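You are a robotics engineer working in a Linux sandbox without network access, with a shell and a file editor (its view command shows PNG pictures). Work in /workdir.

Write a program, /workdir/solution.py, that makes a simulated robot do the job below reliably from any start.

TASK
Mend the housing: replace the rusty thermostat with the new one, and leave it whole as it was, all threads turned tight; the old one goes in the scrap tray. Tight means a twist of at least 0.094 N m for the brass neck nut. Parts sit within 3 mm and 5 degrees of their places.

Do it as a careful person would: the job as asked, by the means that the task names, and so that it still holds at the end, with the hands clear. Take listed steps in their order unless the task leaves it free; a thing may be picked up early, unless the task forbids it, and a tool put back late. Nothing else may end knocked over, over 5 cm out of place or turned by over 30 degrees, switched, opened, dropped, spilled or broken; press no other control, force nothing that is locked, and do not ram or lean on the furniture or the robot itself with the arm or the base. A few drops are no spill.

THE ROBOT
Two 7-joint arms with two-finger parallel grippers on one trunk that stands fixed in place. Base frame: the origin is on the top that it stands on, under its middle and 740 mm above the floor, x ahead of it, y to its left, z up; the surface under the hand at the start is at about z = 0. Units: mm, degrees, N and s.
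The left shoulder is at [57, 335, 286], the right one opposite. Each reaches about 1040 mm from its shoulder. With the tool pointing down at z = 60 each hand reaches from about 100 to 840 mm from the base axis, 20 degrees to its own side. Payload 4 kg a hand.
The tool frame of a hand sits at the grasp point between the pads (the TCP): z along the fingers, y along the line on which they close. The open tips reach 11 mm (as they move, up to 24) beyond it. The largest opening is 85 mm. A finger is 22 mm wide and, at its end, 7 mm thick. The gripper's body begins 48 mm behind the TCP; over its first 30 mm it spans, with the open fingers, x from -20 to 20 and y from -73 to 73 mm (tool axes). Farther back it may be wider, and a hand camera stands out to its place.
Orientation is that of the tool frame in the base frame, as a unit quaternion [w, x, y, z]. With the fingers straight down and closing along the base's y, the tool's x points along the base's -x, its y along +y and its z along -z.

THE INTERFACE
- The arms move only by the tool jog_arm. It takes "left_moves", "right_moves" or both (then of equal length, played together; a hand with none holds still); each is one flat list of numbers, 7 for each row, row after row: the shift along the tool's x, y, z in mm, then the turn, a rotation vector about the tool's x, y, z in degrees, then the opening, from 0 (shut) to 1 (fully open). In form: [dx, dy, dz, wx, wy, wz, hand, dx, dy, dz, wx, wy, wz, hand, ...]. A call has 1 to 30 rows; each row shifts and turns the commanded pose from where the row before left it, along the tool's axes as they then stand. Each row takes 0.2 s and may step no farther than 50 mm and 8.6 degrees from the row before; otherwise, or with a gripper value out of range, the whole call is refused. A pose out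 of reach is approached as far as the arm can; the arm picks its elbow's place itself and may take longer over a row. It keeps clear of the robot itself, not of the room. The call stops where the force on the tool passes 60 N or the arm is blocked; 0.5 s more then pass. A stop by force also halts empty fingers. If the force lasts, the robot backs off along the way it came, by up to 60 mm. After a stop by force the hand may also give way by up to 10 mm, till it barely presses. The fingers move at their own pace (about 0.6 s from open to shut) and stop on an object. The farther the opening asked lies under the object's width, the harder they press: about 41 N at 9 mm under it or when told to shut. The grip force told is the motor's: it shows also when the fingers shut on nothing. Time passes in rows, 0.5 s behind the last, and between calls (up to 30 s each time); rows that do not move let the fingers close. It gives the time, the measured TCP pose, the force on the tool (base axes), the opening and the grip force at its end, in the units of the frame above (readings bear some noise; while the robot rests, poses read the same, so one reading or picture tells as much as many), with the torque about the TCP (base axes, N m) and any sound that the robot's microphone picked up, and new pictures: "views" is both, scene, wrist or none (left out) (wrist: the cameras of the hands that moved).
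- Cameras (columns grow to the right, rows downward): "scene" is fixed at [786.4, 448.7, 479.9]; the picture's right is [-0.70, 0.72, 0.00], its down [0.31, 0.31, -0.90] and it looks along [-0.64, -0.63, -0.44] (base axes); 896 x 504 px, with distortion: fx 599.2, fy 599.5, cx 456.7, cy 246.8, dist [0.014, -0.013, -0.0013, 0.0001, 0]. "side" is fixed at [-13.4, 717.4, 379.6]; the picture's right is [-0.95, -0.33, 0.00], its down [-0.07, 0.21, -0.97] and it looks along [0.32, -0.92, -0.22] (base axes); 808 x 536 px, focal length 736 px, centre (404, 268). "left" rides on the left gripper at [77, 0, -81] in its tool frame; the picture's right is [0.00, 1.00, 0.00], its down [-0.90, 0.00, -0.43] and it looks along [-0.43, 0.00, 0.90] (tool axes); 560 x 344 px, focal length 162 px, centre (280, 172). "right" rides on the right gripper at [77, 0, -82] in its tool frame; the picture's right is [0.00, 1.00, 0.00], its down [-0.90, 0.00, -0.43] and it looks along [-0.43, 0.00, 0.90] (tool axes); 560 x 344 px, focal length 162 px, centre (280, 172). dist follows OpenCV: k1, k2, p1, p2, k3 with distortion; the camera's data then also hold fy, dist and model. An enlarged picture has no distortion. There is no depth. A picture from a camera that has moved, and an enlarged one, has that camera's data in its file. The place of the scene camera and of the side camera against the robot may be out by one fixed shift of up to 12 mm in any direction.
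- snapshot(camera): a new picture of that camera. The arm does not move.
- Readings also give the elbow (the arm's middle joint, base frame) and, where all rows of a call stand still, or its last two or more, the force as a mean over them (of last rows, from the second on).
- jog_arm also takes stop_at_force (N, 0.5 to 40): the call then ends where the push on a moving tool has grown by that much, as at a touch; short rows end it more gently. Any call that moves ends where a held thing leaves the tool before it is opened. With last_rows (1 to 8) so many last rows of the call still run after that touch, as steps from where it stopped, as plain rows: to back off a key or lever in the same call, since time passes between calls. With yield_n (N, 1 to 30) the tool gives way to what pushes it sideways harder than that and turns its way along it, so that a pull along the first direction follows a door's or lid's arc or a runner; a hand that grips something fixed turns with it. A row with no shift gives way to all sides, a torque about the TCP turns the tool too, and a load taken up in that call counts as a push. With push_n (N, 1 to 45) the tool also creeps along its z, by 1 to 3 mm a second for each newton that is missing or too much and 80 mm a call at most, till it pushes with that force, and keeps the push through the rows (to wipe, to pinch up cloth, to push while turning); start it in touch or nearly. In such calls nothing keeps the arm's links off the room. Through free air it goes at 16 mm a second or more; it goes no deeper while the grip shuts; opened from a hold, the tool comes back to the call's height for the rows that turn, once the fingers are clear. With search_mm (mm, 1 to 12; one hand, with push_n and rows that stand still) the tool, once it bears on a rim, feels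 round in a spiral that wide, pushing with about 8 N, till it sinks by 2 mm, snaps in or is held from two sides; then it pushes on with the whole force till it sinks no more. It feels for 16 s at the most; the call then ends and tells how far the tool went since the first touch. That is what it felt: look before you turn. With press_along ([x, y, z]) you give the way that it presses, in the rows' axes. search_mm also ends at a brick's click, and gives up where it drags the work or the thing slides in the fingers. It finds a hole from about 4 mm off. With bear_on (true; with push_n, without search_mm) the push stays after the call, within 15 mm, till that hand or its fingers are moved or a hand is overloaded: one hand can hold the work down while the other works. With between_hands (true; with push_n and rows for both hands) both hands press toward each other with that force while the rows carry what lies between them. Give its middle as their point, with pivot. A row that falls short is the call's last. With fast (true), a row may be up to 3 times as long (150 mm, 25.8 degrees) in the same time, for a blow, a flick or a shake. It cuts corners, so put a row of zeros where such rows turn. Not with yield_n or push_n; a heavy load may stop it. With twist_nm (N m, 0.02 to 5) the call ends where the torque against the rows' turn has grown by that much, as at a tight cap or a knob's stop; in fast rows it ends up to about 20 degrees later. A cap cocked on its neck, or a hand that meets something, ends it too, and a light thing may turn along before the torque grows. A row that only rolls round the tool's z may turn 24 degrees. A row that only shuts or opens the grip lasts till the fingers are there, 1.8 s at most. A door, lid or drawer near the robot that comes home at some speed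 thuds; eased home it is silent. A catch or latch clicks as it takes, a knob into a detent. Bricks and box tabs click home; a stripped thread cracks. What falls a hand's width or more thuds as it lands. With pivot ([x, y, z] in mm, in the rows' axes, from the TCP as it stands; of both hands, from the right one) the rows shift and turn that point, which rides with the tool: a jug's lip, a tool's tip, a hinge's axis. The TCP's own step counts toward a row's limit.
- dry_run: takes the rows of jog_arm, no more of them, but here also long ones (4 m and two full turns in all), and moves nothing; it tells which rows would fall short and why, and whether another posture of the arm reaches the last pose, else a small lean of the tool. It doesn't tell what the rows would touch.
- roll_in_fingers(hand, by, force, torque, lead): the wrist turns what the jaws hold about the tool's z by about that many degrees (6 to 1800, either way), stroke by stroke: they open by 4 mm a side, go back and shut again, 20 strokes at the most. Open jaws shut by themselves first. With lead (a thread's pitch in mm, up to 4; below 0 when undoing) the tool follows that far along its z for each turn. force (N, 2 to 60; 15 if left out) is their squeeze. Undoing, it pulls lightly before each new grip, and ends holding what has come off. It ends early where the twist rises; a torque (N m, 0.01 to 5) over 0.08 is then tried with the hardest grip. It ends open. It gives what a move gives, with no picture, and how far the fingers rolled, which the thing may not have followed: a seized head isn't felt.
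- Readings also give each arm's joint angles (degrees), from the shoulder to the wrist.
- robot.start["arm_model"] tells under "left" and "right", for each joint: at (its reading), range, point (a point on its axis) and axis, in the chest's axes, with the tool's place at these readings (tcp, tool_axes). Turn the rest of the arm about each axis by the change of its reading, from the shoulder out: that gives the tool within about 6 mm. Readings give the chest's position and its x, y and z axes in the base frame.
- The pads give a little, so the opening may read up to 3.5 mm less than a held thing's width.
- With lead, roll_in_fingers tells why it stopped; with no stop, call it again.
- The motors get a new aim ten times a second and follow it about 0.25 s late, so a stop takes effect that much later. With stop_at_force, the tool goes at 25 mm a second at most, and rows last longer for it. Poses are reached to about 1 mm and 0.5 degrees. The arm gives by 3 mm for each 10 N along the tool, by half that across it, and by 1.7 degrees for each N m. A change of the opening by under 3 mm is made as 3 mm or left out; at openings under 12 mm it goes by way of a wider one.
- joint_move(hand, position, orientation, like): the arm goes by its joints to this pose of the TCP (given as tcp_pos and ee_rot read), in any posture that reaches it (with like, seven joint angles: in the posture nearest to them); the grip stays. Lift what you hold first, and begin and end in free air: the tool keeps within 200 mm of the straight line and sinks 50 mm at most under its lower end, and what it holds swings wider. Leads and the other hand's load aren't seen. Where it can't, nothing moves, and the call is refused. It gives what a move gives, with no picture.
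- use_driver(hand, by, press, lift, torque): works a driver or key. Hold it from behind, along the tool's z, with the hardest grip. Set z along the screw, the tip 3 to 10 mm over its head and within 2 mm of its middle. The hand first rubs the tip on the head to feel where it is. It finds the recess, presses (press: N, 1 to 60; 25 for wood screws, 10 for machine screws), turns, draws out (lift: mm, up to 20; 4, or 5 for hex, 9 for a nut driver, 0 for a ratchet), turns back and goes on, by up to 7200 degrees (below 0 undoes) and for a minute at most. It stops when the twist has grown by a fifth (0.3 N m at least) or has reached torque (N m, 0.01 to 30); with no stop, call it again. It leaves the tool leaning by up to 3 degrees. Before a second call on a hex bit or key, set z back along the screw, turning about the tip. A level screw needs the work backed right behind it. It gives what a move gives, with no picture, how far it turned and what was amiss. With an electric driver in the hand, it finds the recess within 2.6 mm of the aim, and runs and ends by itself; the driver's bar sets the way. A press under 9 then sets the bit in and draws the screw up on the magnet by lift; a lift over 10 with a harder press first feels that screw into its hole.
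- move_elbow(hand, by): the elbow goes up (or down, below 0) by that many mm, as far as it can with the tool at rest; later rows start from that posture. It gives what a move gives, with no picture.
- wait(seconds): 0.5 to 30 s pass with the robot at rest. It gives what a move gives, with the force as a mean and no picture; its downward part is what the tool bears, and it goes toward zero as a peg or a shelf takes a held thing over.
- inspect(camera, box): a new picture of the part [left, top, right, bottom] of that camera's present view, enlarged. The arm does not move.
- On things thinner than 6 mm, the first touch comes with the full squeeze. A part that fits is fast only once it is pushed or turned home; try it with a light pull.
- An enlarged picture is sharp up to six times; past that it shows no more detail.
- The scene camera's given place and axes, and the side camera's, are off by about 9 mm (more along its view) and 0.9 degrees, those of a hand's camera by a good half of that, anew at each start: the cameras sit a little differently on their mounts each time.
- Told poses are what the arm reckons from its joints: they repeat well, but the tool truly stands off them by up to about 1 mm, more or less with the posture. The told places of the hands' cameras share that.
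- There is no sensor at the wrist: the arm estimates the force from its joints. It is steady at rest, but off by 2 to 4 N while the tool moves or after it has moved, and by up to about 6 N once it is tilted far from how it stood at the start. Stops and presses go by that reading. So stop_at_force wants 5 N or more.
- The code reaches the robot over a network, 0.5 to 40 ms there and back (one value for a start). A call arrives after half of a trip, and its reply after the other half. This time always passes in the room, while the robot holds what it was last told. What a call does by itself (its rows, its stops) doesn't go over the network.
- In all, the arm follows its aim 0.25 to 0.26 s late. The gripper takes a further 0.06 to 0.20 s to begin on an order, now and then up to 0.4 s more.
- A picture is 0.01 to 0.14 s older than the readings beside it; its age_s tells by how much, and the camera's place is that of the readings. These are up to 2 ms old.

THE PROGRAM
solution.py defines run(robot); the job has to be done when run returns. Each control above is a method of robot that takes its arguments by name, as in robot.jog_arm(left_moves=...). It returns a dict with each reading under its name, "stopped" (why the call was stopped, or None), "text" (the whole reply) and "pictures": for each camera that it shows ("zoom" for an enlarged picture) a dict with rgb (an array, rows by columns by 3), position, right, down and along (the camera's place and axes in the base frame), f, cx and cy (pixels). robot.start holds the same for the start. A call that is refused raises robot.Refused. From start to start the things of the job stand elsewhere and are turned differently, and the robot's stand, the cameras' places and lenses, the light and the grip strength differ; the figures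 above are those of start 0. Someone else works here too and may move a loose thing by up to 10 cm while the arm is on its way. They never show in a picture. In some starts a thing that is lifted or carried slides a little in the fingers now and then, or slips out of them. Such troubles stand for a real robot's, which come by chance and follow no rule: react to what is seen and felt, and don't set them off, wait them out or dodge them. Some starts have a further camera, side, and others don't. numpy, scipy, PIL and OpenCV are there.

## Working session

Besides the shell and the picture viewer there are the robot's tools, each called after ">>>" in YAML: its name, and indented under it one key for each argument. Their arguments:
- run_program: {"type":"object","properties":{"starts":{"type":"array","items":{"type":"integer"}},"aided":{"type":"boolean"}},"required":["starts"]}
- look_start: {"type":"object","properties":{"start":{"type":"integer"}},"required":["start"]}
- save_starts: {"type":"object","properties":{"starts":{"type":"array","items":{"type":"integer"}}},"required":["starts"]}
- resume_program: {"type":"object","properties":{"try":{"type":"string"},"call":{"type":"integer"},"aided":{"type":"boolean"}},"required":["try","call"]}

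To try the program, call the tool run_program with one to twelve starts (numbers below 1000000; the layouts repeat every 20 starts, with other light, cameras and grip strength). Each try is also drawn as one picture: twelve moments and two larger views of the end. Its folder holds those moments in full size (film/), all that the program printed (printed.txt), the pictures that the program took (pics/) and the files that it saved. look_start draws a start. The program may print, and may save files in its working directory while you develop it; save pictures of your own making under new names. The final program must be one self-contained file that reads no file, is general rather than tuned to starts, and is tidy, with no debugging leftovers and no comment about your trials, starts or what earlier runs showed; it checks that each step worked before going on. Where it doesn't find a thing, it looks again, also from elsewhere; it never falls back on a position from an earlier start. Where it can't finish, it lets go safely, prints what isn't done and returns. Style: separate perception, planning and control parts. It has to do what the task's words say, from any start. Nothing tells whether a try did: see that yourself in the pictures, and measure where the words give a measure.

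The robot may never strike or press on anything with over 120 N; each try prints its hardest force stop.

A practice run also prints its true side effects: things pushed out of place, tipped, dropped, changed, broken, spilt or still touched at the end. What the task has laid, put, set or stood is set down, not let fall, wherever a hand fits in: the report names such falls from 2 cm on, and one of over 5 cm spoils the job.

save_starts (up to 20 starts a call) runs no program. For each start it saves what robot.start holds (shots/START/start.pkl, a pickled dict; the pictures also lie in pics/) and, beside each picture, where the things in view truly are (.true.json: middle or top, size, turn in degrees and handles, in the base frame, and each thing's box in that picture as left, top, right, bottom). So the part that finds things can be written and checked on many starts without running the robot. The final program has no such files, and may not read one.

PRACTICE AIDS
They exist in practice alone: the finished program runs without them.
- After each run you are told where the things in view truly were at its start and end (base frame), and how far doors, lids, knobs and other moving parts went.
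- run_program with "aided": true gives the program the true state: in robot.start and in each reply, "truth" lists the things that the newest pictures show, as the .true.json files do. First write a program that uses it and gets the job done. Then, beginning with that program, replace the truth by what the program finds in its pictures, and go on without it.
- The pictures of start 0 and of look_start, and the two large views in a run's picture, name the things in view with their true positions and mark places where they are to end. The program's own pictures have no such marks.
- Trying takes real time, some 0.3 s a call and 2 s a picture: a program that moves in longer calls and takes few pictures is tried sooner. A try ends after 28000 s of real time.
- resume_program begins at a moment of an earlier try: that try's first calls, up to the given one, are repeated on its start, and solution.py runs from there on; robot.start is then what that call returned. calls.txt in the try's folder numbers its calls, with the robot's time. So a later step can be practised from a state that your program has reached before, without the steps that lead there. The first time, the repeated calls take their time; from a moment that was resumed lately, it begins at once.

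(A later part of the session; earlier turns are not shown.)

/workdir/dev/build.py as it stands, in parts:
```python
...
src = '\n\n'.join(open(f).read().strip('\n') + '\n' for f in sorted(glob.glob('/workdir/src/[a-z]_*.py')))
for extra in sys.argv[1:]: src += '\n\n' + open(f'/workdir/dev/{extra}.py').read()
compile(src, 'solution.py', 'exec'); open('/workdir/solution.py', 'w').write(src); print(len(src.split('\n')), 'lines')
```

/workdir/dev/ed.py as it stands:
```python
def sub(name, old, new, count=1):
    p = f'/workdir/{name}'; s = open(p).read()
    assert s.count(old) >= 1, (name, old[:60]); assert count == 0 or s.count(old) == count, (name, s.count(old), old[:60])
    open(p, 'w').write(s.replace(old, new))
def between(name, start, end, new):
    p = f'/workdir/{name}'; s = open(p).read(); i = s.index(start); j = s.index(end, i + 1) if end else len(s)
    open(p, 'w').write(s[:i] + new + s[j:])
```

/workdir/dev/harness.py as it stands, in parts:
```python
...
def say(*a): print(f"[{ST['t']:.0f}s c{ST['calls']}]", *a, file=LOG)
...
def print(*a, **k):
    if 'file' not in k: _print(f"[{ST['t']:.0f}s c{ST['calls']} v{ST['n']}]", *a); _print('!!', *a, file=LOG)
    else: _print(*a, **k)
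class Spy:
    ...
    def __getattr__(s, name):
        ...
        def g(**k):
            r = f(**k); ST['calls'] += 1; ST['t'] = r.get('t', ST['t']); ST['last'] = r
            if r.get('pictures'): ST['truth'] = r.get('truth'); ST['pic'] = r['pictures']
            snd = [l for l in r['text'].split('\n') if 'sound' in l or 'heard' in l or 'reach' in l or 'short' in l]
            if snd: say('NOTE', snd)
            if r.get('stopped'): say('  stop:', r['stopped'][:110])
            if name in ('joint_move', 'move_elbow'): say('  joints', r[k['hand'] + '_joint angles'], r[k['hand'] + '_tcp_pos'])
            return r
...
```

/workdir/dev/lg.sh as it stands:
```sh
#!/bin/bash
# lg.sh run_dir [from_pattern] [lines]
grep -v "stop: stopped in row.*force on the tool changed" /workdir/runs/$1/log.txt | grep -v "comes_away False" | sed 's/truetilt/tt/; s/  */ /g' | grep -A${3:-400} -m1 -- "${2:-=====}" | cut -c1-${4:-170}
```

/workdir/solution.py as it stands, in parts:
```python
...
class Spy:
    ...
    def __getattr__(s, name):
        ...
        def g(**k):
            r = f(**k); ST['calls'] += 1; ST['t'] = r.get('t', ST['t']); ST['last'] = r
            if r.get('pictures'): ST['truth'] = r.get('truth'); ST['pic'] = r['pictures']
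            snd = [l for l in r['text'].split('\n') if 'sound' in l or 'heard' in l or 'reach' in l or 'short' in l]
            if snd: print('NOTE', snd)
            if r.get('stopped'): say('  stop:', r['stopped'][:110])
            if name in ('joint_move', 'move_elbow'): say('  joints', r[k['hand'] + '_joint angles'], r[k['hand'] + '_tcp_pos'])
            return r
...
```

>>> run_program:
  starts: [101,102,104,105,106,109,110,111,112,115,116,117]
  aided: true

```text
start 101: the program ran to its end; ended at 514 s after 340 calls; force stops 0; side effects: none; picture: runs/019_start101/film.png
truly, at the start (base frame, mm): new thermostat middle [398.0, 166.0, 35.0], turned -132.0 degrees; outlet neck middle [218.0, 20.0, 107.0], turned -90.0 degrees; brass neck nut middle [217.0, 75.0, 81.0], turned -90.0 degrees; brass neck nut middle [217.0, -35.0, 81.0], turned -90.0 degrees; scrap tray top [340.0, -185.0, 16.0], turned -90.0 degrees; scrap tray middle [340.0, -185.0, 26.0], turned -90.0 degrees; thermostat leaflet middle [554.0, 10.0, 133.0], turned -90.0 degrees; water housing middle [217.0, 20.0, 49.0], turned -90.0 degrees; thermostat job board middle [290.0, 20.0, 20.0], turned -90.0 degrees
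truly, at the end (base frame, mm): new thermostat middle [398.0, 166.0, 35.0], turned -132.0 degrees; outlet neck middle [217.0, 20.0, 107.0], turned -90.0 degrees; brass neck nut middle [335.0, 65.0, 19.0], turned -60.0 degrees; brass neck nut middle [215.0, -131.0, 19.0], turned -60.0 degrees; scrap tray top [340.0, -185.0, 16.0], turned -90.0 degrees; thermostat leaflet middle [554.0, 10.0, 133.0], turned -90.0 degrees; thermostat job board middle [290.0, 20.0, 20.0], turned -90.0 degrees; water housing middle [217.0, 20.0, 49.0], turned -90.0 degrees; scrap tray middle [340.0, -185.0, 26.0], turned -90.0 degrees
[30s c18 v7] NOTE ['left hand out of reach, approached as far as the arm can: row 1']
[34s c21 v8] NOTE ['left hand out of reach, approached as far as the arm can: row 1']
[178s c67 v18] NOTE ['left hand out of reach, approached as far as the arm can: row 1']
[187s c75 v20] NOTE ['left hand out of reach, approached as far as the arm can: row 1']
[313s c112 v23] NOTE ['left hand out of reach, approached as far as the arm can: row 1']
[337s c126 v27] While trying to take the outlet neck off: the outlet neck has left the fingers
[372s c165 v57] NOTE ['left hand out of reach, approached as far as the arm can: row 1']
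[372s c171 v63] While trying to take the outlet neck off: the outlet neck is not to be seen
[406s c213 v99] While trying to take the outlet neck off: the outlet neck is not to be seen
[441s c255 v135] While trying to take the outlet neck off: the outlet neck is not to be seen
[476s c297 v171] While trying to take the outlet neck off: the outlet neck is not to be seen
[511s c339 v207] While trying to take the outlet neck off: the outlet neck is not to be seen
[514s c340 v207] Not done: take the outlet neck off; put the rusty thermostat in the scrap tray; fit the new thermostat; fit the outlet neck; screw the first nut on; screw the second nut on; tighten the first nut; tighten the second nut
[514s c340 v207] end

start 102: the program ran to its end; ended at 785 s after 384 calls; force stops 0; side effects: none; picture: runs/019_start102/film.png
truly, at the start (base frame, mm): new thermostat middle [395.0, 79.0, 35.0], turned 177.0 degrees; outlet neck middle [268.0, 20.0, 107.0], turned -90.0 degrees; brass neck nut middle [267.0, 75.0, 81.0], turned -90.0 degrees; brass neck nut middle [267.0, -35.0, 81.0], turned -90.0 degrees; scrap tray top [390.0, -185.0, 16.0], turned -90.0 degrees; scrap tray middle [390.0, -185.0, 26.0], turned -90.0 degrees; water housing middle [267.0, 20.0, 49.0], turned -90.0 degrees; thermostat job board middle [340.0, 20.0, 20.0], turned -90.0 degrees; thermostat leaflet middle [600.0, 20.0, 133.0], turned -90.0 degrees
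truly, at the end (base frame, mm): new thermostat middle [267.0, 20.0, 59.0], turned -90.0 degrees; outlet neck middle [268.0, 20.0, 107.0], turned -90.0 degrees; brass neck nut middle [267.0, 76.0, 81.0], turned -50.0 degrees; brass neck nut middle [267.0, -35.0, 81.0], turned -159.0 degrees; rusty thermostat middle [390.0, -185.0, 39.0], turned -45.0 degrees; scrap tray top [390.0, -185.0, 16.0], turned -90.0 degrees; water housing middle [267.0, 20.0, 49.0], turned -90.0 degrees; thermostat job board middle [340.0, 20.0, 20.0], turned -90.0 degrees; thermostat leaflet middle [600.0, 20.0, 133.0], turned -90.0 degrees; scrap tray middle [390.0, -185.0, 26.0], turned -90.0 degrees
[27s c16 v6] NOTE ['left hand out of reach, approached as far as the arm can: row 1']
[32s c19 v7] NOTE ['left hand out of reach, approached as far as the arm can: row 1']
[179s c75 v18] NOTE ['left hand out of reach, approached as far as the arm can: row 1']
[349s c143 v28] NOTE ['left hand out of reach, approached as far as the arm can: row 1']
[380s c167 v35] NOTE ['left hand out of reach, approached as far as the arm can: row 1']
[391s c175 v37] NOTE ['left hand out of reach, approached as far as the arm can: row 1']
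[404s c185 v41] NOTE ['left hand out of reach, approached as far as the arm can: row 1']
[437s c209 v49] NOTE ['left hand out of reach, approached as far as the arm can: row 1']
[724s c323 v55] NOTE ['left hand out of reach, approached as far as the arm can: row 1']
[750s c352 v59] the first nut: 0.27 N m, 0.8 mm above its seat
[780s c382 v63] the second nut: 0.23 N m, 0.9 mm above its seat
[784s c384 v63] The housing is mended.
[784s c384 v63] end

start 104: the program ran to its end; ended at 770 s after 367 calls; force stops 0; side effects: none; picture: runs/019_start104/film.png
truly, at the start (base frame, mm): new thermostat middle [351.0, 294.0, 35.0], turned 136.0 degrees; outlet neck middle [218.0, 20.0, 107.0], turned -90.0 degrees; brass neck nut middle [217.0, 75.0, 81.0], turned -90.0 degrees; brass neck nut middle [217.0, -35.0, 81.0], turned -90.0 degrees; scrap tray top [340.0, -185.0, 16.0], turned -90.0 degrees; thermostat leaflet middle [550.0, 20.0, 133.0], turned -90.0 degrees; scrap tray middle [340.0, -185.0, 26.0], turned -90.0 degrees; thermostat job board middle [290.0, 20.0, 20.0], turned -90.0 degrees; water housing middle [217.0, 20.0, 49.0], turned -90.0 degrees
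truly, at the end (base frame, mm): new thermostat middle [216.0, 20.0, 59.0], turned 90.0 degrees; outlet neck middle [218.0, 20.0, 107.0], turned -90.0 degrees; brass neck nut middle [217.0, 75.0, 82.0], turned -44.0 degrees; brass neck nut middle [217.0, -35.0, 82.0], turned -34.0 degrees; rusty thermostat middle [340.0, -186.0, 39.0], turned -90.0 degrees; scrap tray top [340.0, -185.0, 16.0], turned -90.0 degrees; water housing middle [217.0, 20.0, 49.0], turned -90.0 degrees; thermostat job board middle [290.0, 20.0, 20.0], turned -90.0 degrees; thermostat leaflet middle [550.0, 20.0, 133.0], turned -90.0 degrees; scrap tray middle [340.0, -185.0, 26.0], turned -90.0 degrees
[28s c16 v6] NOTE ['left hand out of reach, approached as far as the arm can: row 1']
[32s c19 v7] NOTE ['left hand out of reach, approached as far as the arm can: row 1']
[36s c22 v8] NOTE ['left hand out of reach, approached as far as the arm can: row 1']
[173s c68 v18] NOTE ['left hand out of reach, approached as far as the arm can: row 1']
[183s c76 v20] NOTE ['left hand out of reach, approached as far as the arm can: row 1']
[314s c118 v23] NOTE ['left hand out of reach, approached as far as the arm can: row 1']
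[712s c306 v55] NOTE ['left hand out of reach, approached as far as the arm can: row 1']
[737s c335 v59] the first nut: 0.25 N m, 0.3 mm above its seat
[766s c365 v63] the second nut: 0.23 N m, -0.0 mm above its seat
[770s c367 v63] The housing is mended.
[770s c367 v63] end

start 105: the program ran to its end; ended at 805 s after 397 calls; force stops 0; side effects: none; picture: runs/019_start105/film.png
truly, at the start (base frame, mm): new thermostat middle [457.0, 110.0, 35.0], turned 35.0 degrees; outlet neck middle [530.0, -32.0, 107.0], turned 0.0 degrees; brass neck nut middle [475.0, -33.0, 81.0], turned 0.0 degrees; brass neck nut middle [585.0, -33.0, 81.0], turned 0.0 degrees; scrap tray top [735.0, 90.0, 16.0], turned 0.0 degrees; thermostat leaflet middle [493.0, 306.0, 133.0], turned 0.0 degrees; thermostat job board middle [530.0, 40.0, 20.0], turned 0.0 degrees; water housing middle [530.0, -33.0, 49.0], turned 0.0 degrees
truly, at the end (base frame, mm): new thermostat middle [530.0, -34.0, 59.0], turned 0.0 degrees; outlet neck middle [530.0, -33.0, 107.0], turned 0.0 degrees; brass neck nut middle [475.0, -33.0, 82.0], turned 102.0 degrees; brass neck nut middle [585.0, -33.0, 81.0], turned 51.0 degrees; rusty thermostat middle [722.0, 90.0, 39.0], turned 0.0 degrees; scrap tray top [735.0, 90.0, 16.0], turned 0.0 degrees; water housing middle [530.0, -33.0, 49.0], turned 0.0 degrees; thermostat job board middle [530.0, 40.0, 20.0], turned 0.0 degrees; thermostat leaflet middle [493.0, 306.0, 133.0], turned 0.0 degrees; scrap tray middle [735.0, 90.0, 26.0], turned 0.0 degrees
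[26s c14 v5] NOTE ['left hand out of reach, approached as far as the arm can: row 1']
[30s c17 v6] NOTE ['left hand out of reach, approached as far as the arm can: row 1']
[34s c20 v7] NOTE ['left hand out of reach, approached as far as the arm can: row 1']
[188s c75 v20] NOTE ['left hand out of reach, approached as far as the arm can: row 1']
[315s c112 v23] NOTE ['left hand out of reach, approached as far as the arm can: row 1']
[441s c199 v51] While trying to screw the first nut on: the nut does not follow the fingers
[595s c276 v53] NOTE ['left hand out of reach, approached as far as the arm can: row 1']
[747s c337 v57] NOTE ['left hand out of reach, approached as far as the arm can: row 1']
[772s c366 v61] the first nut: 0.23 N m, -0.3 mm above its seat
[800s c395 v65] the second nut: 0.26 N m, 0.1 mm above its seat
[805s c397 v65] The housing is mended.
[805s c397 v65] end

start 106: the program ran to its end; ended at 797 s after 396 calls; force stops 0; side effects: none; picture: runs/019_start106/film.png
truly, at the start (base frame, mm): new thermostat middle [415.0, 263.0, 36.0], turned -56.0 degrees; outlet neck middle [268.0, 20.0, 107.0], turned -90.0 degrees; brass neck nut middle [267.0, 75.0, 81.0], turned -90.0 degrees; brass neck nut middle [267.0, -35.0, 81.0], turned -90.0 degrees; scrap tray top [390.0, -185.0, 16.0], turned -90.0 degrees; thermostat leaflet middle [600.0, 20.0, 133.0], turned -90.0 degrees; thermostat job board middle [340.0, 20.0, 20.0], turned -90.0 degrees; water housing middle [267.0, 20.0, 49.0], turned -90.0 degrees; scrap tray middle [390.0, -185.0, 26.0], turned -90.0 degrees
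truly, at the end (base frame, mm): new thermostat middle [266.0, 20.0, 59.0], turned -90.0 degrees; outlet neck middle [267.0, 20.0, 107.0], turned -90.0 degrees; brass neck nut middle [267.0, 75.0, 82.0], turned -49.0 degrees; brass neck nut middle [267.0, -35.0, 81.0], turned -37.0 degrees; rusty thermostat middle [390.0, -185.0, 39.0], turned -90.0 degrees; scrap tray top [390.0, -185.0, 16.0], turned -90.0 degrees; water housing middle [267.0, 20.0, 49.0], turned -90.0 degrees; thermostat job board middle [340.0, 20.0, 20.0], turned -90.0 degrees; thermostat leaflet middle [600.0, 20.0, 133.0], turned -90.0 degrees; scrap tray middle [390.0, -185.0, 26.0], turned -90.0 degrees
[28s c16 v6] NOTE ['left hand out of reach, approached as far as the arm can: row 1']
[32s c19 v7] NOTE ['left hand out of reach, approached as far as the arm can: row 1']
[36s c22 v8] NOTE ['left hand out of reach, approached as far as the arm can: row 1']
[190s c90 v30] NOTE ['left hand out of reach, approached as far as the arm can: row 1']
[199s c98 v32] NOTE ['left hand out of reach, approached as far as the arm can: row 1']
[331s c140 v35] NOTE ['left hand out of reach, approached as far as the arm can: row 1']
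[365s c158 v40] NOTE ['left hand out of reach, approached as far as the arm can: row 1']
[429s c205 v55] NOTE ['left hand out of reach, approached as far as the arm can: row 1']
[738s c335 v67] NOTE ['left hand out of reach, approached as far as the arm can: row 1']
[763s c364 v71] the first nut: 0.25 N m, 0.1 mm above its seat
[792s c394 v75] the second nut: 0.24 N m, 0.3 mm above its seat
[797s c396 v75] The housing is mended.
[797s c396 v75] end

start 109: the program ran to its end; ended at 901 s after 503 calls; force stops 0; side effects: none; picture: runs/019_start109/film.png
truly, at the start (base frame, mm): new thermostat middle [262.0, 58.0, 35.0], turned -147.0 degrees; outlet neck middle [530.0, -32.0, 107.0], turned 0.0 degrees; brass neck nut middle [475.0, -33.0, 81.0], turned 0.0 degrees; brass neck nut middle [585.0, -33.0, 81.0], turned 0.0 degrees; scrap tray top [735.0, 90.0, 16.0], turned 0.0 degrees; water housing middle [530.0, -33.0, 49.0], turned 0.0 degrees; thermostat leaflet middle [530.0, 300.0, 133.0], turned 0.0 degrees
truly, at the end (base frame, mm): new thermostat middle [530.0, -33.0, 59.0], turned 180.0 degrees; outlet neck middle [531.0, -32.0, 107.0], turned 0.0 degrees; brass neck nut middle [475.0, -33.0, 82.0], turned 105.0 degrees; brass neck nut middle [585.0, -33.0, 82.0], turned 113.0 degrees; rusty thermostat middle [723.0, 90.0, 39.0], turned 0.0 degrees; scrap tray top [735.0, 90.0, 16.0], turned 0.0 degrees; water housing middle [530.0, -33.0, 49.0], turned 0.0 degrees; thermostat job board middle [530.0, 40.0, 20.0], turned 0.0 degrees; thermostat leaflet middle [530.0, 300.0, 133.0], turned 0.0 degrees; scrap tray middle [735.0, 90.0, 26.0], turned 0.0 degrees
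[26s c14 v5] NOTE ['left hand out of reach, approached as far as the arm can: row 1']
[30s c17 v6] NOTE ['left hand out of reach, approached as far as the arm can: row 1']
[34s c20 v7] NOTE ['left hand out of reach, approached as far as the arm can: row 1']
[51s c32 v15] NOTE ['left hand out of reach, approached as far as the arm can: row 1']
[179s c69 v18] NOTE ['left hand out of reach, approached as far as the arm can: row 1']
[189s c77 v20] NOTE ['left hand out of reach, approached as far as the arm can: row 1']
[314s c114 v23] NOTE ['left hand out of reach, approached as far as the arm can: row 1']
[396s c165 v39] While trying to fit the new thermostat: the new thermostat does not go into its place
[437s c199 v51] NOTE ['heard: thud']
[437s c199 v51] While trying to screw the first nut on: the left hand did not get where it was sent
[476s c229 v65] While trying to screw the first nut on: the nut does not follow the fingers
[685s c381 v67] NOTE ['left hand out of reach, approached as far as the arm can: row 1']
[839s c442 v71] NOTE ['left hand out of reach, approached as far as the arm can: row 1']
[868s c471 v75] the first nut: 0.20 N m, -0.5 mm above its seat
[896s c501 v79] the second nut: 0.18 N m, -0.3 mm above its seat
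[901s c503 v79] The housing is mended.
[901s c503 v79] end

start 110: the program ran to its end; ended at 760 s after 369 calls; force stops 0; side effects: none; picture: runs/019_start110/film.png
truly, at the start (base frame, mm): new thermostat middle [405.0, 117.0, 35.0], turned 72.0 degrees; outlet neck middle [430.0, -32.0, 107.0], turned 0.0 degrees; brass neck nut middle [375.0, -33.0, 81.0], turned 0.0 degrees; brass neck nut middle [485.0, -33.0, 81.0], turned 0.0 degrees; scrap tray top [635.0, 90.0, 16.0], turned 0.0 degrees; thermostat leaflet middle [430.0, 300.0, 133.0], turned 0.0 degrees; water housing middle [430.0, -33.0, 49.0], turned 0.0 degrees; thermostat job board middle [430.0, 40.0, 20.0], turned 0.0 degrees
truly, at the end (base frame, mm): new thermostat middle [431.0, -33.0, 59.0], turned 0.0 degrees; outlet neck middle [430.0, -32.0, 107.0], turned 0.0 degrees; brass neck nut middle [375.0, -33.0, 81.0], turned 99.0 degrees; brass neck nut middle [485.0, -33.0, 81.0], turned 48.0 degrees; rusty thermostat middle [635.0, 89.0, 39.0], turned 0.0 degrees; scrap tray top [635.0, 90.0, 16.0], turned 0.0 degrees; water housing middle [430.0, -33.0, 49.0], turned 0.0 degrees; thermostat job board middle [430.0, 40.0, 20.0], turned 0.0 degrees; thermostat leaflet middle [430.0, 300.0, 133.0], turned 0.0 degrees; scrap tray middle [635.0, 90.0, 26.0], turned 0.0 degrees
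[24s c14 v5] NOTE ['left hand out of reach, approached as far as the arm can: row 1']
[28s c17 v6] NOTE ['left hand out of reach, approached as far as the arm can: row 1']
[33s c20 v7] NOTE ['left hand out of reach, approached as far as the arm can: row 1']
[179s c75 v20] NOTE ['left hand out of reach, approached as far as the arm can: row 1']
[331s c128 v28] NOTE ['left hand out of reach, approached as far as the arm can: row 1']
[362s c152 v35] NOTE ['left hand out of reach, approached as far as the arm can: row 1']
[383s c169 v41] NOTE ['left hand out of reach, approached as far as the arm can: row 1']
[415s c193 v49] NOTE ['left hand out of reach, approached as far as the arm can: row 1']
[726s c336 v59] the first nut: 0.20 N m, -0.1 mm above its seat
[755s c367 v63] the second nut: 0.34 N m, 0.2 mm above its seat
[760s c369 v63] The housing is mended.
[760s c369 v63] end

start 111: the program ran to its end; ended at 776 s after 379 calls; force stops 0; side effects: none; picture: runs/019_start111/film.png
truly, at the start (base frame, mm): new thermostat middle [397.0, 285.0, 35.0], turned -162.0 degrees; outlet neck middle [218.0, 20.0, 107.0], turned -90.0 degrees; brass neck nut middle [217.0, 75.0, 81.0], turned -90.0 degrees; brass neck nut middle [217.0, -35.0, 81.0], turned -90.0 degrees; scrap tray top [340.0, -185.0, 16.0], turned -90.0 degrees; scrap tray middle [340.0, -185.0, 26.0], turned -90.0 degrees; thermostat leaflet middle [550.0, 20.0, 133.0], turned -90.0 degrees; thermostat job board middle [290.0, 20.0, 20.0], turned -90.0 degrees; water housing middle [217.0, 20.0, 49.0], turned -90.0 degrees
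truly, at the end (base frame, mm): new thermostat middle [217.0, 20.0, 59.0], turned 90.0 degrees; outlet neck middle [217.0, 20.0, 107.0], turned -90.0 degrees; brass neck nut middle [217.0, 75.0, 81.0], turned -51.0 degrees; brass neck nut middle [217.0, -35.0, 81.0], turned -41.0 degrees; rusty thermostat middle [340.0, -186.0, 39.0], turned -90.0 degrees; scrap tray top [340.0, -185.0, 16.0], turned -90.0 degrees; water housing middle [217.0, 20.0, 49.0], turned -90.0 degrees; thermostat job board middle [290.0, 20.0, 20.0], turned -90.0 degrees; thermostat leaflet middle [550.0, 20.0, 133.0], turned -90.0 degrees; scrap tray middle [340.0, -185.0, 26.0], turned -90.0 degrees
[29s c16 v6] NOTE ['left hand out of reach, approached as far as the arm can: row 1']
[33s c19 v7] NOTE ['left hand out of reach, approached as far as the arm can: row 1']
[37s c22 v8] NOTE ['left hand out of reach, approached as far as the arm can: row 1']
[177s c70 v18] NOTE ['left hand out of reach, approached as far as the arm can: row 1']
[187s c78 v20] NOTE ['left hand out of reach, approached as far as the arm can: row 1']
[321s c123 v23] NOTE ['left hand out of reach, approached as far as the arm can: row 1']
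[379s c163 v35] NOTE ['left hand out of reach, approached as far as the arm can: row 1']
[716s c317 v55] NOTE ['left hand out of reach, approached as far as the arm can: row 1']
[743s c345 v57] NOTE ['left hand out of reach, approached as far as the arm can: row 1']
[743s c347 v59] the first nut: 0.34 N m, 0.3 mm above its seat
[771s c377 v63] the second nut: 0.36 N m, 0.5 mm above its seat
[776s c379 v63] The housing is mended.
[776s c379 v63] end

start 112: the program ran to its end; ended at 785 s after 375 calls; force stops 0; side effects: none; picture: runs/019_start112/film.png
truly, at the start (base frame, mm): new thermostat middle [415.0, 298.0, 35.0], turned 102.0 degrees; outlet neck middle [218.0, 20.0, 107.0], turned -90.0 degrees; brass neck nut middle [217.0, 75.0, 81.0], turned -90.0 degrees; brass neck nut middle [217.0, -35.0, 81.0], turned -90.0 degrees; scrap tray top [340.0, -185.0, 16.0], turned -90.0 degrees; thermostat leaflet middle [550.0, 20.0, 133.0], turned -90.0 degrees; scrap tray middle [340.0, -185.0, 26.0], turned -90.0 degrees; thermostat job board middle [290.0, 20.0, 20.0], turned -90.0 degrees; water housing middle [217.0, 20.0, 49.0], turned -90.0 degrees
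truly, at the end (base frame, mm): new thermostat middle [217.0, 20.0, 59.0], turned 90.0 degrees; outlet neck middle [217.0, 20.0, 107.0], turned -90.0 degrees; brass neck nut middle [217.0, 75.0, 81.0], turned -53.0 degrees; brass neck nut middle [217.0, -35.0, 81.0], turned -163.0 degrees; rusty thermostat middle [340.0, -185.0, 39.0], turned -90.0 degrees; scrap tray top [340.0, -185.0, 16.0], turned -90.0 degrees; water housing middle [217.0, 20.0, 49.0], turned -90.0 degrees; thermostat job board middle [290.0, 20.0, 20.0], turned -90.0 degrees; thermostat leaflet middle [550.0, 20.0, 133.0], turned -90.0 degrees; scrap tray middle [340.0, -185.0, 26.0], turned -90.0 degrees
[31s c18 v7] NOTE ['left hand out of reach, approached as far as the arm can: row 1']
[35s c21 v8] NOTE ['left hand out of reach, approached as far as the arm can: row 1']
[47s c31 v15] NOTE ['left hand out of reach, approached as far as the arm can: row 1']
[173s c68 v18] NOTE ['left hand out of reach, approached as far as the arm can: row 1']
[183s c76 v20] NOTE ['left hand out of reach, approached as far as the arm can: row 1']
[311s c115 v23] NOTE ['left hand out of reach, approached as far as the arm can: row 1']
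[376s c156 v35] NOTE ['left hand out of reach, approached as far as the arm can: row 1']
[429s c196 v49] NOTE ['left hand out of reach, approached as far as the arm can: row 1']
[571s c251 v51] NOTE ['left hand out of reach, approached as far as the arm can: row 1']
[723s c313 v55] NOTE ['left hand out of reach, approached as far as the arm can: row 1']
[751s c341 v57] NOTE ['left hand out of reach, approached as far as the arm can: row 1']
[751s c343 v59] the first nut: 0.32 N m, -0.2 mm above its seat
[780s c373 v63] the second nut: 0.30 N m, 0.2 mm above its seat
[784s c375 v63] The housing is mended.
[784s c375 v63] end

start 115: the program ran to its end; ended at 788 s after 370 calls; force stops 0; side effects: none; picture: runs/019_start115/film.png
truly, at the start (base frame, mm): new thermostat middle [436.0, 287.0, 35.0], turned 103.0 degrees; outlet neck middle [218.0, 20.0, 107.0], turned -90.0 degrees; brass neck nut middle [217.0, 75.0, 81.0], turned -90.0 degrees; brass neck nut middle [217.0, -35.0, 81.0], turned -90.0 degrees; scrap tray top [340.0, -185.0, 16.0], turned -90.0 degrees; scrap tray middle [340.0, -185.0, 26.0], turned -90.0 degrees; thermostat leaflet middle [550.0, 20.0, 133.0], turned -90.0 degrees; thermostat job board middle [290.0, 20.0, 20.0], turned -90.0 degrees; water housing middle [217.0, 20.0, 49.0], turned -90.0 degrees
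truly, at the end (base frame, mm): new thermostat middle [216.0, 21.0, 59.0], turned 90.0 degrees; outlet neck middle [217.0, 21.0, 107.0], turned -90.0 degrees; brass neck nut middle [217.0, 75.0, 82.0], turned -44.0 degrees; brass neck nut middle [216.0, -35.0, 82.0], turned -154.0 degrees; rusty thermostat middle [339.0, -185.0, 39.0], turned -90.0 degrees; scrap tray top [340.0, -185.0, 16.0], turned -90.0 degrees; water housing middle [217.0, 20.0, 49.0], turned -90.0 degrees; thermostat job board middle [290.0, 20.0, 20.0], turned -90.0 degrees; thermostat leaflet middle [550.0, 20.0, 133.0], turned -90.0 degrees; scrap tray middle [340.0, -185.0, 26.0], turned -90.0 degrees
[31s c18 v7] NOTE ['left hand out of reach, approached as far as the arm can: row 1']
[35s c21 v8] NOTE ['left hand out of reach, approached as far as the arm can: row 1']
[176s c67 v18] NOTE ['left hand out of reach, approached as far as the arm can: row 1']
[186s c75 v20] NOTE ['left hand out of reach, approached as far as the arm can: row 1']
[317s c114 v23] NOTE ['left hand out of reach, approached as far as the arm can: row 1']
[383s c155 v35] NOTE ['left hand out of reach, approached as far as the arm can: row 1']
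[576s c248 v51] NOTE ['left hand out of reach, approached as far as the arm can: row 1']
[587s c256 v53] NOTE ['left hand out of reach, approached as far as the arm can: row 1']
[729s c309 v55] NOTE ['left hand out of reach, approached as far as the arm can: row 1']
[755s c338 v59] the first nut: 0.11 N m, 0.0 mm above its seat
[784s c368 v63] the second nut: 0.23 N m, 0.0 mm above its seat
[788s c370 v63] The housing is mended.
[788s c370 v63] end

start 116: the program ran to its end; ended at 776 s after 373 calls; force stops 0; side effects: none; picture: runs/019_start116/film.png
truly, at the start (base frame, mm): new thermostat middle [390.0, 266.0, 36.0], turned 171.0 degrees; outlet neck middle [268.0, 20.0, 107.0], turned -90.0 degrees; brass neck nut middle [267.0, 75.0, 81.0], turned -90.0 degrees; brass neck nut middle [267.0, -35.0, 81.0], turned -90.0 degrees; scrap tray top [390.0, -185.0, 16.0], turned -90.0 degrees; scrap tray middle [390.0, -185.0, 26.0], turned -90.0 degrees; thermostat leaflet middle [600.0, 20.0, 133.0], turned -90.0 degrees; thermostat job board middle [340.0, 20.0, 20.0], turned -90.0 degrees; water housing middle [267.0, 20.0, 49.0], turned -90.0 degrees
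truly, at the end (base frame, mm): new thermostat middle [267.0, 20.0, 59.0], turned 90.0 degrees; outlet neck middle [268.0, 20.0, 107.0], turned -90.0 degrees; brass neck nut middle [267.0, 75.0, 82.0], turned -45.0 degrees; brass neck nut middle [267.0, -35.0, 82.0], turned 25.0 degrees; rusty thermostat middle [390.0, -186.0, 39.0], turned -90.0 degrees; scrap tray top [390.0, -185.0, 16.0], turned -90.0 degrees; water housing middle [267.0, 20.0, 49.0], turned -90.0 degrees; thermostat job board middle [340.0, 20.0, 20.0], turned -90.0 degrees; thermostat leaflet middle [600.0, 20.0, 133.0], turned -90.0 degrees; scrap tray middle [390.0, -185.0, 26.0], turned -90.0 degrees
[28s c16 v6] NOTE ['left hand out of reach, approached as far as the arm can: row 1']
[33s c19 v7] NOTE ['left hand out of reach, approached as far as the arm can: row 1']
[37s c22 v8] NOTE ['left hand out of reach, approached as far as the arm can: row 1']
[180s c71 v18] NOTE ['left hand out of reach, approached as far as the arm can: row 1']
[348s c132 v28] NOTE ['left hand out of reach, approached as far as the arm can: row 1']
[378s c156 v35] NOTE ['left hand out of reach, approached as far as the arm can: row 1']
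[414s c180 v43] NOTE ['left hand out of reach, approached as far as the arm can: row 1']
[570s c250 v51] NOTE ['left hand out of reach, approached as far as the arm can: row 1']
[717s c311 v55] NOTE ['left hand out of reach, approached as far as the arm can: row 1']
[742s c340 v59] the first nut: 0.17 N m, 0.1 mm above its seat
[771s c371 v63] the second nut: 0.19 N m, -0.1 mm above its seat
[776s c373 v63] The housing is mended.
[776s c373 v63] end

start 117: the program ran to its end; ended at 794 s after 384 calls; force stops 0; side effects: none; picture: runs/019_start117/film.png
truly, at the start (base frame, mm): new thermostat middle [408.0, 222.0, 36.0], turned -77.0 degrees; outlet neck middle [218.0, 20.0, 107.0], turned -90.0 degrees; brass neck nut middle [217.0, 75.0, 81.0], turned -90.0 degrees; brass neck nut middle [217.0, -35.0, 81.0], turned -90.0 degrees; scrap tray top [340.0, -185.0, 16.0], turned -90.0 degrees; scrap tray middle [340.0, -185.0, 26.0], turned -90.0 degrees; thermostat leaflet middle [550.0, 20.0, 133.0], turned -90.0 degrees; water housing middle [217.0, 20.0, 49.0], turned -90.0 degrees; thermostat job board middle [290.0, 20.0, 20.0], turned -90.0 degrees
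truly, at the end (base frame, mm): new thermostat middle [217.0, 20.0, 59.0], turned -90.0 degrees; outlet neck middle [218.0, 21.0, 107.0], turned -90.0 degrees; brass neck nut middle [217.0, 75.0, 82.0], turned -46.0 degrees; brass neck nut middle [217.0, -35.0, 82.0], turned -36.0 degrees; rusty thermostat middle [340.0, -186.0, 39.0], turned -90.0 degrees; scrap tray top [340.0, -185.0, 16.0], turned -90.0 degrees; water housing middle [217.0, 20.0, 49.0], turned -90.0 degrees; thermostat job board middle [290.0, 20.0, 20.0], turned -90.0 degrees; thermostat leaflet middle [550.0, 20.0, 133.0], turned -90.0 degrees; scrap tray middle [340.0, -185.0, 26.0], turned -90.0 degrees
[30s c18 v7] NOTE ['left hand out of reach, approached as far as the arm can: row 1']
[34s c21 v8] NOTE ['left hand out of reach, approached as far as the arm can: row 1']
[172s c67 v18] NOTE ['left hand out of reach, approached as far as the arm can: row 1']
[182s c75 v20] NOTE ['left hand out of reach, approached as far as the arm can: row 1']
[307s c112 v23] NOTE ['left hand out of reach, approached as far as the arm can: row 1']
[338s c131 v29] While trying to take the outlet neck off: the outlet neck did not touch down where it should
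[430s c195 v50] While trying to screw the first nut on: the fingers did not close well on the first nut
[736s c323 v61] NOTE ['left hand out of reach, approached as far as the arm can: row 1']
[761s c352 v65] the first nut: 0.25 N m, 0.2 mm above its seat
[790s c382 v69] the second nut: 0.27 N m, 0.3 mm above its seat
[794s c384 v69] The housing is mended.
[794s c384 v69] end
```

```bash
cd /workdir && python - <<'EOF'
import sys; sys.path.insert(0, '/workdir/dev')
from ed import *
sub('dev/harness.py', "if snd: print('NOTE', snd)", "if snd: say('NOTE', snd)")
EOF
dev/lg.sh 019_start101 "take the outlet neck off" 22; echo; dev/lg.sh 019_start109 "fit the new thermostat" 75 | grep -v "joints\|NOTE \['left"
```

```text
[319s c118] ===== take the outlet neck off
[325s c119] go l [310.5 20.1 339.7] yaw -0.1 off [ 0.6 0.1 -0.2] gap 14.1 j [ 57 12 8 87 -2 81 131]
[329s c121] go l [216. 20.4 186. ] yaw -0.1 off [-0.1 0.2 0.2] gap 67.5 j [ 66 14 5 115 -2 51 119]
[329s c122] v27 see outlet neck ok q0.72 [217. 19.9 74.9] yaw -90.1 tilt 0.1 d[ 0.8 -0.1 -0.3] err [-0.5 -0.1 -0.6] -0.1 tt 0
[334s c124] creep short 0.0 l [217. 19.9 108.1] yaw -0.1 off [-0. -0.1 0.2] gap 67.5 j [ 67 23 5 122 -3 36 120]
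[336s c125] jaws 0 gap 48.3 force 41.7
[337s c126] stop: stopped in row 6 (left hand): the held thing left the tool; the commanded pose is now the measured one
[337s c126] creep short 3.3 l [216.6 20.7 134.6] yaw -0.1 off [-0.4 0.7 0. ] gap 34.9 j [ 67 20 5 120 -2 41 120]
!! While trying to take the outlet neck off: the outlet neck has left the fingers
[341s c128] creep short 0.0 l [216.6 20.6 194.5] yaw -0.1 off [-0.4 0.6 -0.1] gap 46.7 j [ 66 13 4 114 -1 52 118]
[343s c129] go l [309.1 20.6 340.1] yaw -0.1 off [-0.2 0.4 0. ] gap 14.1 j [ 59 12 10 87 -2 81 131]
[343s c132] v30 see outlet neck NONE q0.34 [219.5 19.7 33.3] yaw -91.0 tilt 1.8 d[15.2 -0.2 0.3] err [ 2.3 -1. -42.2] -1.0 tt 0
[343s c133] v31 see outlet neck NONE q0.43 [516.3 157.3 10.2] yaw -81.1 tilt 3.0 d[ 17. -31.3 0.2] err [298.3 136.7 -65.4] 8.9 tt 0
[343s c134] v32 see outlet neck NONE q0.37 [ 511.9 -129.5 10.1] yaw -64.3 tilt 2.5 d[15. 23.8 0.1] err [ 296.5 -148.6 -65.4] 25.7 tt 0
[343s c135] v33 see outlet neck NONE q0.22 [634. 410.7 10.1] yaw -67.4 tilt 1.3 d[ 33.6 -33.3 0.1] err [418.2 391.1 -65.5] 22.6 tt 0
[343s c136] v34 see outlet neck NONE q0.34 [476.9 55.3 9.4] yaw -118.8 tilt 1.4 d[-24.4 33.6 -0.6] err [259.6 34.8 -66.1] -28.8 tt 0
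[347s c137] go l [308.6 20.6 340.3] yaw -0.1 off [-0.5 0.4 0.2] gap 14.1 j [ 59 12 10 87 -2 81 131]
[347s c139] v36 see outlet neck NONE q0.37 [220.7 20.3 33.5] yaw -95.1 tilt 2.1 d[16.4 0.3 0.5] err [ 3.8 1.3 -42. ] -5.1 tt 0
[347s c140] v37 see outlet neck NONE q0.42 [515.9 157.4 10.2] yaw -81.1 tilt 3.1 d[ 18.7 -29.2 0.2] err [297.9 136.7 -65.3] 8.9 tt 0
[347s c141] v38 see outlet neck NONE q0.36 [ 513.1 -130.7 9.8] yaw -62.4 tilt 1.2 d[16.2 22.7 -0.2] err [ 296.3 -151.1 -65.7] 27.6 tt 0
[347s c142] v39 see outlet neck NONE q0.25 [634.3 410.4 10.1] yaw -66.6 tilt 0.9 d[ 33.8 -39.8 0.1] err [418.1 390.9 -65.4] 23.4 tt 0
[347s c143] v40 see outlet neck NONE q0.34 [527.3 16.4 10. ] yaw 99.4 tilt 3.0 d[26. -7.4 -0. ] err [310.8 -4.9 -65.6] -170.6 tt 0
[352s c144] go l [288.6 210.2 279.3] yaw -0.1 off [-0.6 0.2 -0.4] gap 14.1 j [ 45 -5 16 117 2 68 150]

[368s c152] ===== fit the new thermostat
[372s c153] go l [262.6 59.2 100.9] yaw 122.3 off [-0.5 0.4 0.2] gap 26.0 j [ 55 23 2 123 -1 34 6]
[372s c154] v36 see new thermostat ok q0.84 [262.4 56.8 34.5] yaw 32.5 tilt 0.2 d[-0.9 -1.8 -0.6] err [ 0.4 -1.2 -0.5] -0.5 tt 0
[374s c156] creep short 0.0 l [263. 57.4 69.8] yaw 122.5 off [ 0.5 0.7 -0.3] gap 26.0 j [ 54 28 2 125 -2 28 6]
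[375s c157] jaws 0 gap 12.0 force 23.6
[377s c158] creep short 0.0 l [263. 57.5 100.7] yaw 122.5 off [0.5 0.7 0.6] gap 12.0 j [ 54 23 2 123 -2 34 6]
[377s c159] v37 held new thermostat ok q0.88 [262.8 57.4 65.4] yaw 32.4 tilt 0.3 d[ 0. -0.1 0.2] err [ 0.8 -0.6 -0.6] -0.6 tt 1
[377s c159] held step [-0. -0.1 0.2 -0.1 0.1 -0.1] [ 0. 0.1 35.3]
[382s c160] go l [531. -33.2 134.7] yaw 89.9 off [ 0.4 0.2 -0.4] gap 12.0 j [36 47 -4 67 3 66 50]
[382s c161] v38 see water housing ok q0.98 [530.3 -34.1 -0.2] yaw -0.1 tilt 0.0 d[-0.1 -0.6 -0.2] err [ 0.3 -1.1 -0.7] -0.1 tt 0
[382s c162] v39 held new thermostat ok q0.79 [531. -33.2 99.4] yaw -0.2 tilt 0.1 d[ 0. -0.1 0.1] err [-0. -1.2 -0.6] -0.2 tt 1
[382s c162] held step [ 0. -0.1 0.1 -0. 0.1 -0. ] [ 0.1 0. 35.3]
[386s c164] creep short 12.5 l [531. -34.6 99.1] yaw 89.9 off [ 0.7 -0.5 -0. ] gap 12.0 j [36 50 -2 69 2 62 51]
[386s c164] lower high 4.5
[396s c165] stop: stopped in row 3 (left hand): it sank and bears again, or is held from two sides; the commanded pose is now th
[396s c165] feel_for_hole l [530.7 -32.5 98.8] yaw 90.7 off [0. 0. 0.] gap 12.0 j [36 49 -3 71 2 60 50]
!! While trying to fit the new thermostat: the new thermostat does not go into its place
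[397s c166] creep short 0.0 l [530. -32.3 123.7] yaw 90.7 off [-0.7 0.2 -0.1] gap 12.0 j [36 47 -3 70 2 63 50]
[398s c167] go l [529.2 -33.7 135.7] yaw 90.2 off [-0.6 0.2 0.1] gap 12.0 j [36 47 -3 68 3 65 50]
[398s c168] v40 see water housing ok q0.98 [530.2 -33.6 -0.3] yaw -0.0 tilt 0.0 d[-0.1 0.5 -0.3] err [ 0.2 -0.6 -0.8] -0.0 tt 0
[398s c169] v41 held new thermostat ok q0.82 [529.4 -33.8 96.6] yaw 0.3 tilt 0.3 d[-0. 0.1 -3.9] err [ 0.4 -0.8 -0.4] 0.3 tt 0
[398s c169] held step [-0. 0.1 -3.9 0.5 0. 0.3] [-0. 0.1 39.1]
[403s c171] creep short 8.3 l [530.3 -33.7 98.6] yaw 89.8 off [ 0.2 -0.3 0. ] gap 12.0 j [36 49 -4 70 3 60 51]
[403s c171] lower high 0.3
[404s c172] jaws 26 gap 26.0 force 0.1
[405s c174] v42 see new thermostat ok q0.74 [530.4 -33.8 59.7] yaw -0.1 tilt 0.1 d[-0.1 0.3 0.2] err [ 0.4 -0.8 0.7] -0.1 tt 0
[405s c175] v43 see water housing ok q0.96 [530.4 -33.7 -0.2] yaw 0.0 tilt 0.0 d[ 0.2 -0.1 -0.2] err [ 0.4 -0.8 -0.7] 0.0 tt 0
[405s c175] ===== fit the outlet neck
[408s c176] go l [485.7 114.6 132. ] yaw 89.8 off [-0.1 0.3 0.2] gap 67.6 j [23 34 -6 95 4 51 60]
[408s c177] v44 see outlet neck ok q0.74 [485.7 114.1 21.1] yaw -0.1 tilt 0.2 d[-0.3 0.1 -0.2] err [ 0.8 -1.3 -1.4] -0.1 tt 0
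[413s c179] creep short 0.0 l [485.9 114.2 53.4] yaw 89.8 off [ 0.2 -0. -0.7] gap 67.6 j [23 41 -5 99 5 40 59]
[415s c180] jaws 0 gap 48.4 force 23.7
[416s c181] creep short 0.0 l [486.5 113.7 84.5] yaw 89.8 off [ 0.8 -0.5 0.4] gap 48.4 j [24 38 -4 98 3 44 61]
[416s c182] v45 held outlet neck ok q0.66 [486.6 113.2 51.5] yaw -0.2 tilt 0.1 d[ 0. -0.4 0.1] err [ 0.5 -1.4 -1. ] -0.2 tt 0
[416s c182] held step [ 0. -0.4 0.1 0.3 -0. -0.1] [ 0.4 -0.1 33. ]
[420s c183] go l [529.9 -34. 139.6] yaw 89.8 off [-0.2 -0.5 -0.1] gap 48.4 j [35 47 -5 67 4 66 50]
[420s c184] v46 see water housing ok q0.94 [530.3 -33.5 -0.2] yaw -0.0 tilt 0.0 d[-0. 0.2 -0.2] err [ 0.3 -0.6 -0.7] -0.0 tt 0
[420s c185] v47 held outlet neck ok q0.69 [530. -34.5 106.6] yaw -0.2 tilt 0.3 d[ 0. -0. 0.] err [-0.1 -1.2 -0.9] -0.2 tt 0
[420s c185] held step [ 0. -0. 0. 0.1 -0. -0. ] [ 0.4 -0.1 33. ]
[424s c187] creep short 7.5 l [530.8 -33.4 107.3] yaw 89.8 off [ 0.5 -0.5 0. ] gap 48.4 j [35 49 -5 69 4 62 50]
[424s c187] lower high -0.5
[425s c188] jaws 67 gap 67.2 force 0.0
[426s c190] v48 see outlet neck ok q0.75 [530.6 -33.6 74.6] yaw -0.1 tilt 0.2 d[-0.2 0.3 0.2] err [ 0.7 -1.2 -0.9] -0.1 tt 0
[426s c191] v49 see water housing ok q0.89 [530.2 -33.5 -0.1] yaw -0.0 tilt 0.0 d[-0.1 0.1 -0.1] err [ 0.2 -0.5 -0.6] -0.0 tt 0
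[426s c191] ===== screw the first nut on
[429s c192] go l [591.6 84.4 84. ] yaw 120.2 off [-0.1 0.1 0. ] gap 24.0 j [25 50 1 72 -1 59 36]
[429s c193] v50 see brass neck nut ok q0.95 [591.1 84. 18.6] yaw 90.3 tilt 0.4 d[-0.3 -0.3 0.3] err [ 1.1 -1. -0.4] 0.3 tt 0
[433s c195] creep short 0.0 l [591.4 84.1 38.3] yaw 120.3 off [0.2 0.2 0.2] gap 24.0 j [25 53 1 74 0 53 35]
[434s c196] jaws 0 gap 12.8 force 23.6
[435s c197] creep short 0.0 l [591.5 83.5 68.4] yaw 120.7 off [ 0.3 -0.3 0.3] gap 12.8 j [26 51 2 73 -2 57 36]
[435s c198] v51 held brass neck nut ok q0.87 [591.8 83.3 48.8] yaw 90.6 tilt 0.4 d[ 0.4 -0.4 -0.2] err [ 0.8 -0.7 -0.2] -0.4 tt 0
[435s c198] held step [-0.4 -0.3 -0.1 -0. -0. 0. ] [ 0.5 -0.1 19.6]
!! NOTE ['heard: thud']
[437s c199] stop: stopped in row 6 (left hand): the held thing left the tool; the commanded pose is now the measured one
!! While trying to screw the first nut on: the left hand did not get where it was sent
[441s c201] creep short 0.0 l [592.5 54.5 199.8] yaw 129.3 off [0.1 0.1 0.5] gap 12.0 j [29 45 4 59 -3 77 25]
[441s c203] v53 see brass neck nut ok q0.95 [380.6 -35.1 18.5] yaw 31.0 tilt 0.4 d[0.1 0.9 0. ] err [ 0.6 -0.1 -0.5] 1.0 tt 0
[441s c204] v54 see brass neck nut NONE q0.17 [239. 3.2 18.6] yaw 11.7 tilt 0.6 d[6.5 8.9 0.1] err [-141. 38.2 -0.4] -18.3 tt 0
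[441s c205] v55 see brass neck nut NONE q0.24 [230.2 -82.7 18.8] yaw -25.8 tilt 0.4 d[-2.2 -1. 0.3] err [-149.8 -47.7 -0.2] 4.2 tt 0
[441s c206] v56 see brass neck nut NONE q0.11 [231.5 33. 19. ] yaw -11.9 tilt 1.9 d[-1.1 0.7 0.5] err [-148.5 68. 0. ] 18.1 tt 0
[441s c207] v57 see brass neck nut NONE q0.25 [822.4 83.3 18.4] yaw 35.5 tilt 1.0 d[-4.3 -9.8 -0.1] err [280.4 -64.7 -0.6] -17.5 tt 180
[445s c208] go l [530.5 60.6 339.7] yaw 89.7 off [-0.1 0.5 -0.2] gap 14.8 j [27 33 -5 55 3 92 59]
[445s c210] v59 see brass neck nut ok q0.90 [380.6 -34.6 18.5] yaw 30.9 tilt 0.2 d[ 0.1 -0.6 -0. ] err [ 0.6 0.4 -0.5] 0.9 tt 0
[445s c211] v60 see brass neck nut NONE q0.35 [329.6 127.9 18.3] yaw 9.4 tilt 0.2 d[10.8 -6.2 -0.2] err [-50.4 162.9 -0.7] -20.6 tt 0
[445s c212] v61 see brass neck nut ok q0.92 [543.2 147.6 18.4] yaw -6.9 tilt 0.2 d[ 0.3 -0. -0.1] err [ 1.2 -0.4 -0.6] 0.1 tt 180
[450s c213] go l [542.6 147.4 83.7] yaw 83.2 off [-0.5 -0.2 -0.2] gap 24.0 j [17 42 -5 89 4 49 73]
[450s c214] v62 see brass neck nut ok q0.97 [542.5 147.1 18.3] yaw -7.1 tilt 0.3 d[-0.6 -0.5 -0.1] err [ 0.5 -0.9 -0.7] -0.1 tt 180
[453s c216] creep short 0.0 l [542.5 146.5 37.6] yaw 82.9 off [ 0. -0.5 -0.2] gap 24.0 j [18 46 -5 91 5 43 72]
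[454s c217] jaws 0 gap 12.8 force 24.0
[456s c218] creep short 0.0 l [542.8 146.8 68. ] yaw 82.9 off [ 0.3 -0.1 0.2] gap 12.8 j [18 43 -4 90 4 47 73]
[456s c219] v63 held brass neck nut ok q0.83 [542.9 146.4 48.4] yaw -7.2 tilt 0.3 d[ 0. -0.5 -0.1] err [-0.1 -1.6 0.4] -0.2 tt 180
[456s c219] held step [ 0.1 -0.5 -0.1 0.1 0. 0. ] [ 0.5 -0.1 19.6]
[460s c220] go l [584.1 -33.9 123.3] yaw 155.2 off [-0.4 -0.3 0.2] gap 12.8 j [ 40 54 13 55 -11 72 -4]
[460s c221] v64 see water housing ok q0.93 [530.4 -33.5 -0.2] yaw -0.2 tilt 0.0 d[ 0.1 -0.1 -0.2] err [ 0.4 -0.5 -0.7] -0.2 tt 0
[460s c222] v65 held brass neck nut ok q0.95 [584.7 -34.1 103.7] yaw 65.1 tilt 0.1 d[ 0. -0. -0.] err [ 1.7 -1.1 0.7] 0.1 tt 180
[460s c222] held step [-0. -0. -0. 0.1 -0. -0. ] [ 0.5 -0.1 19.6]
```

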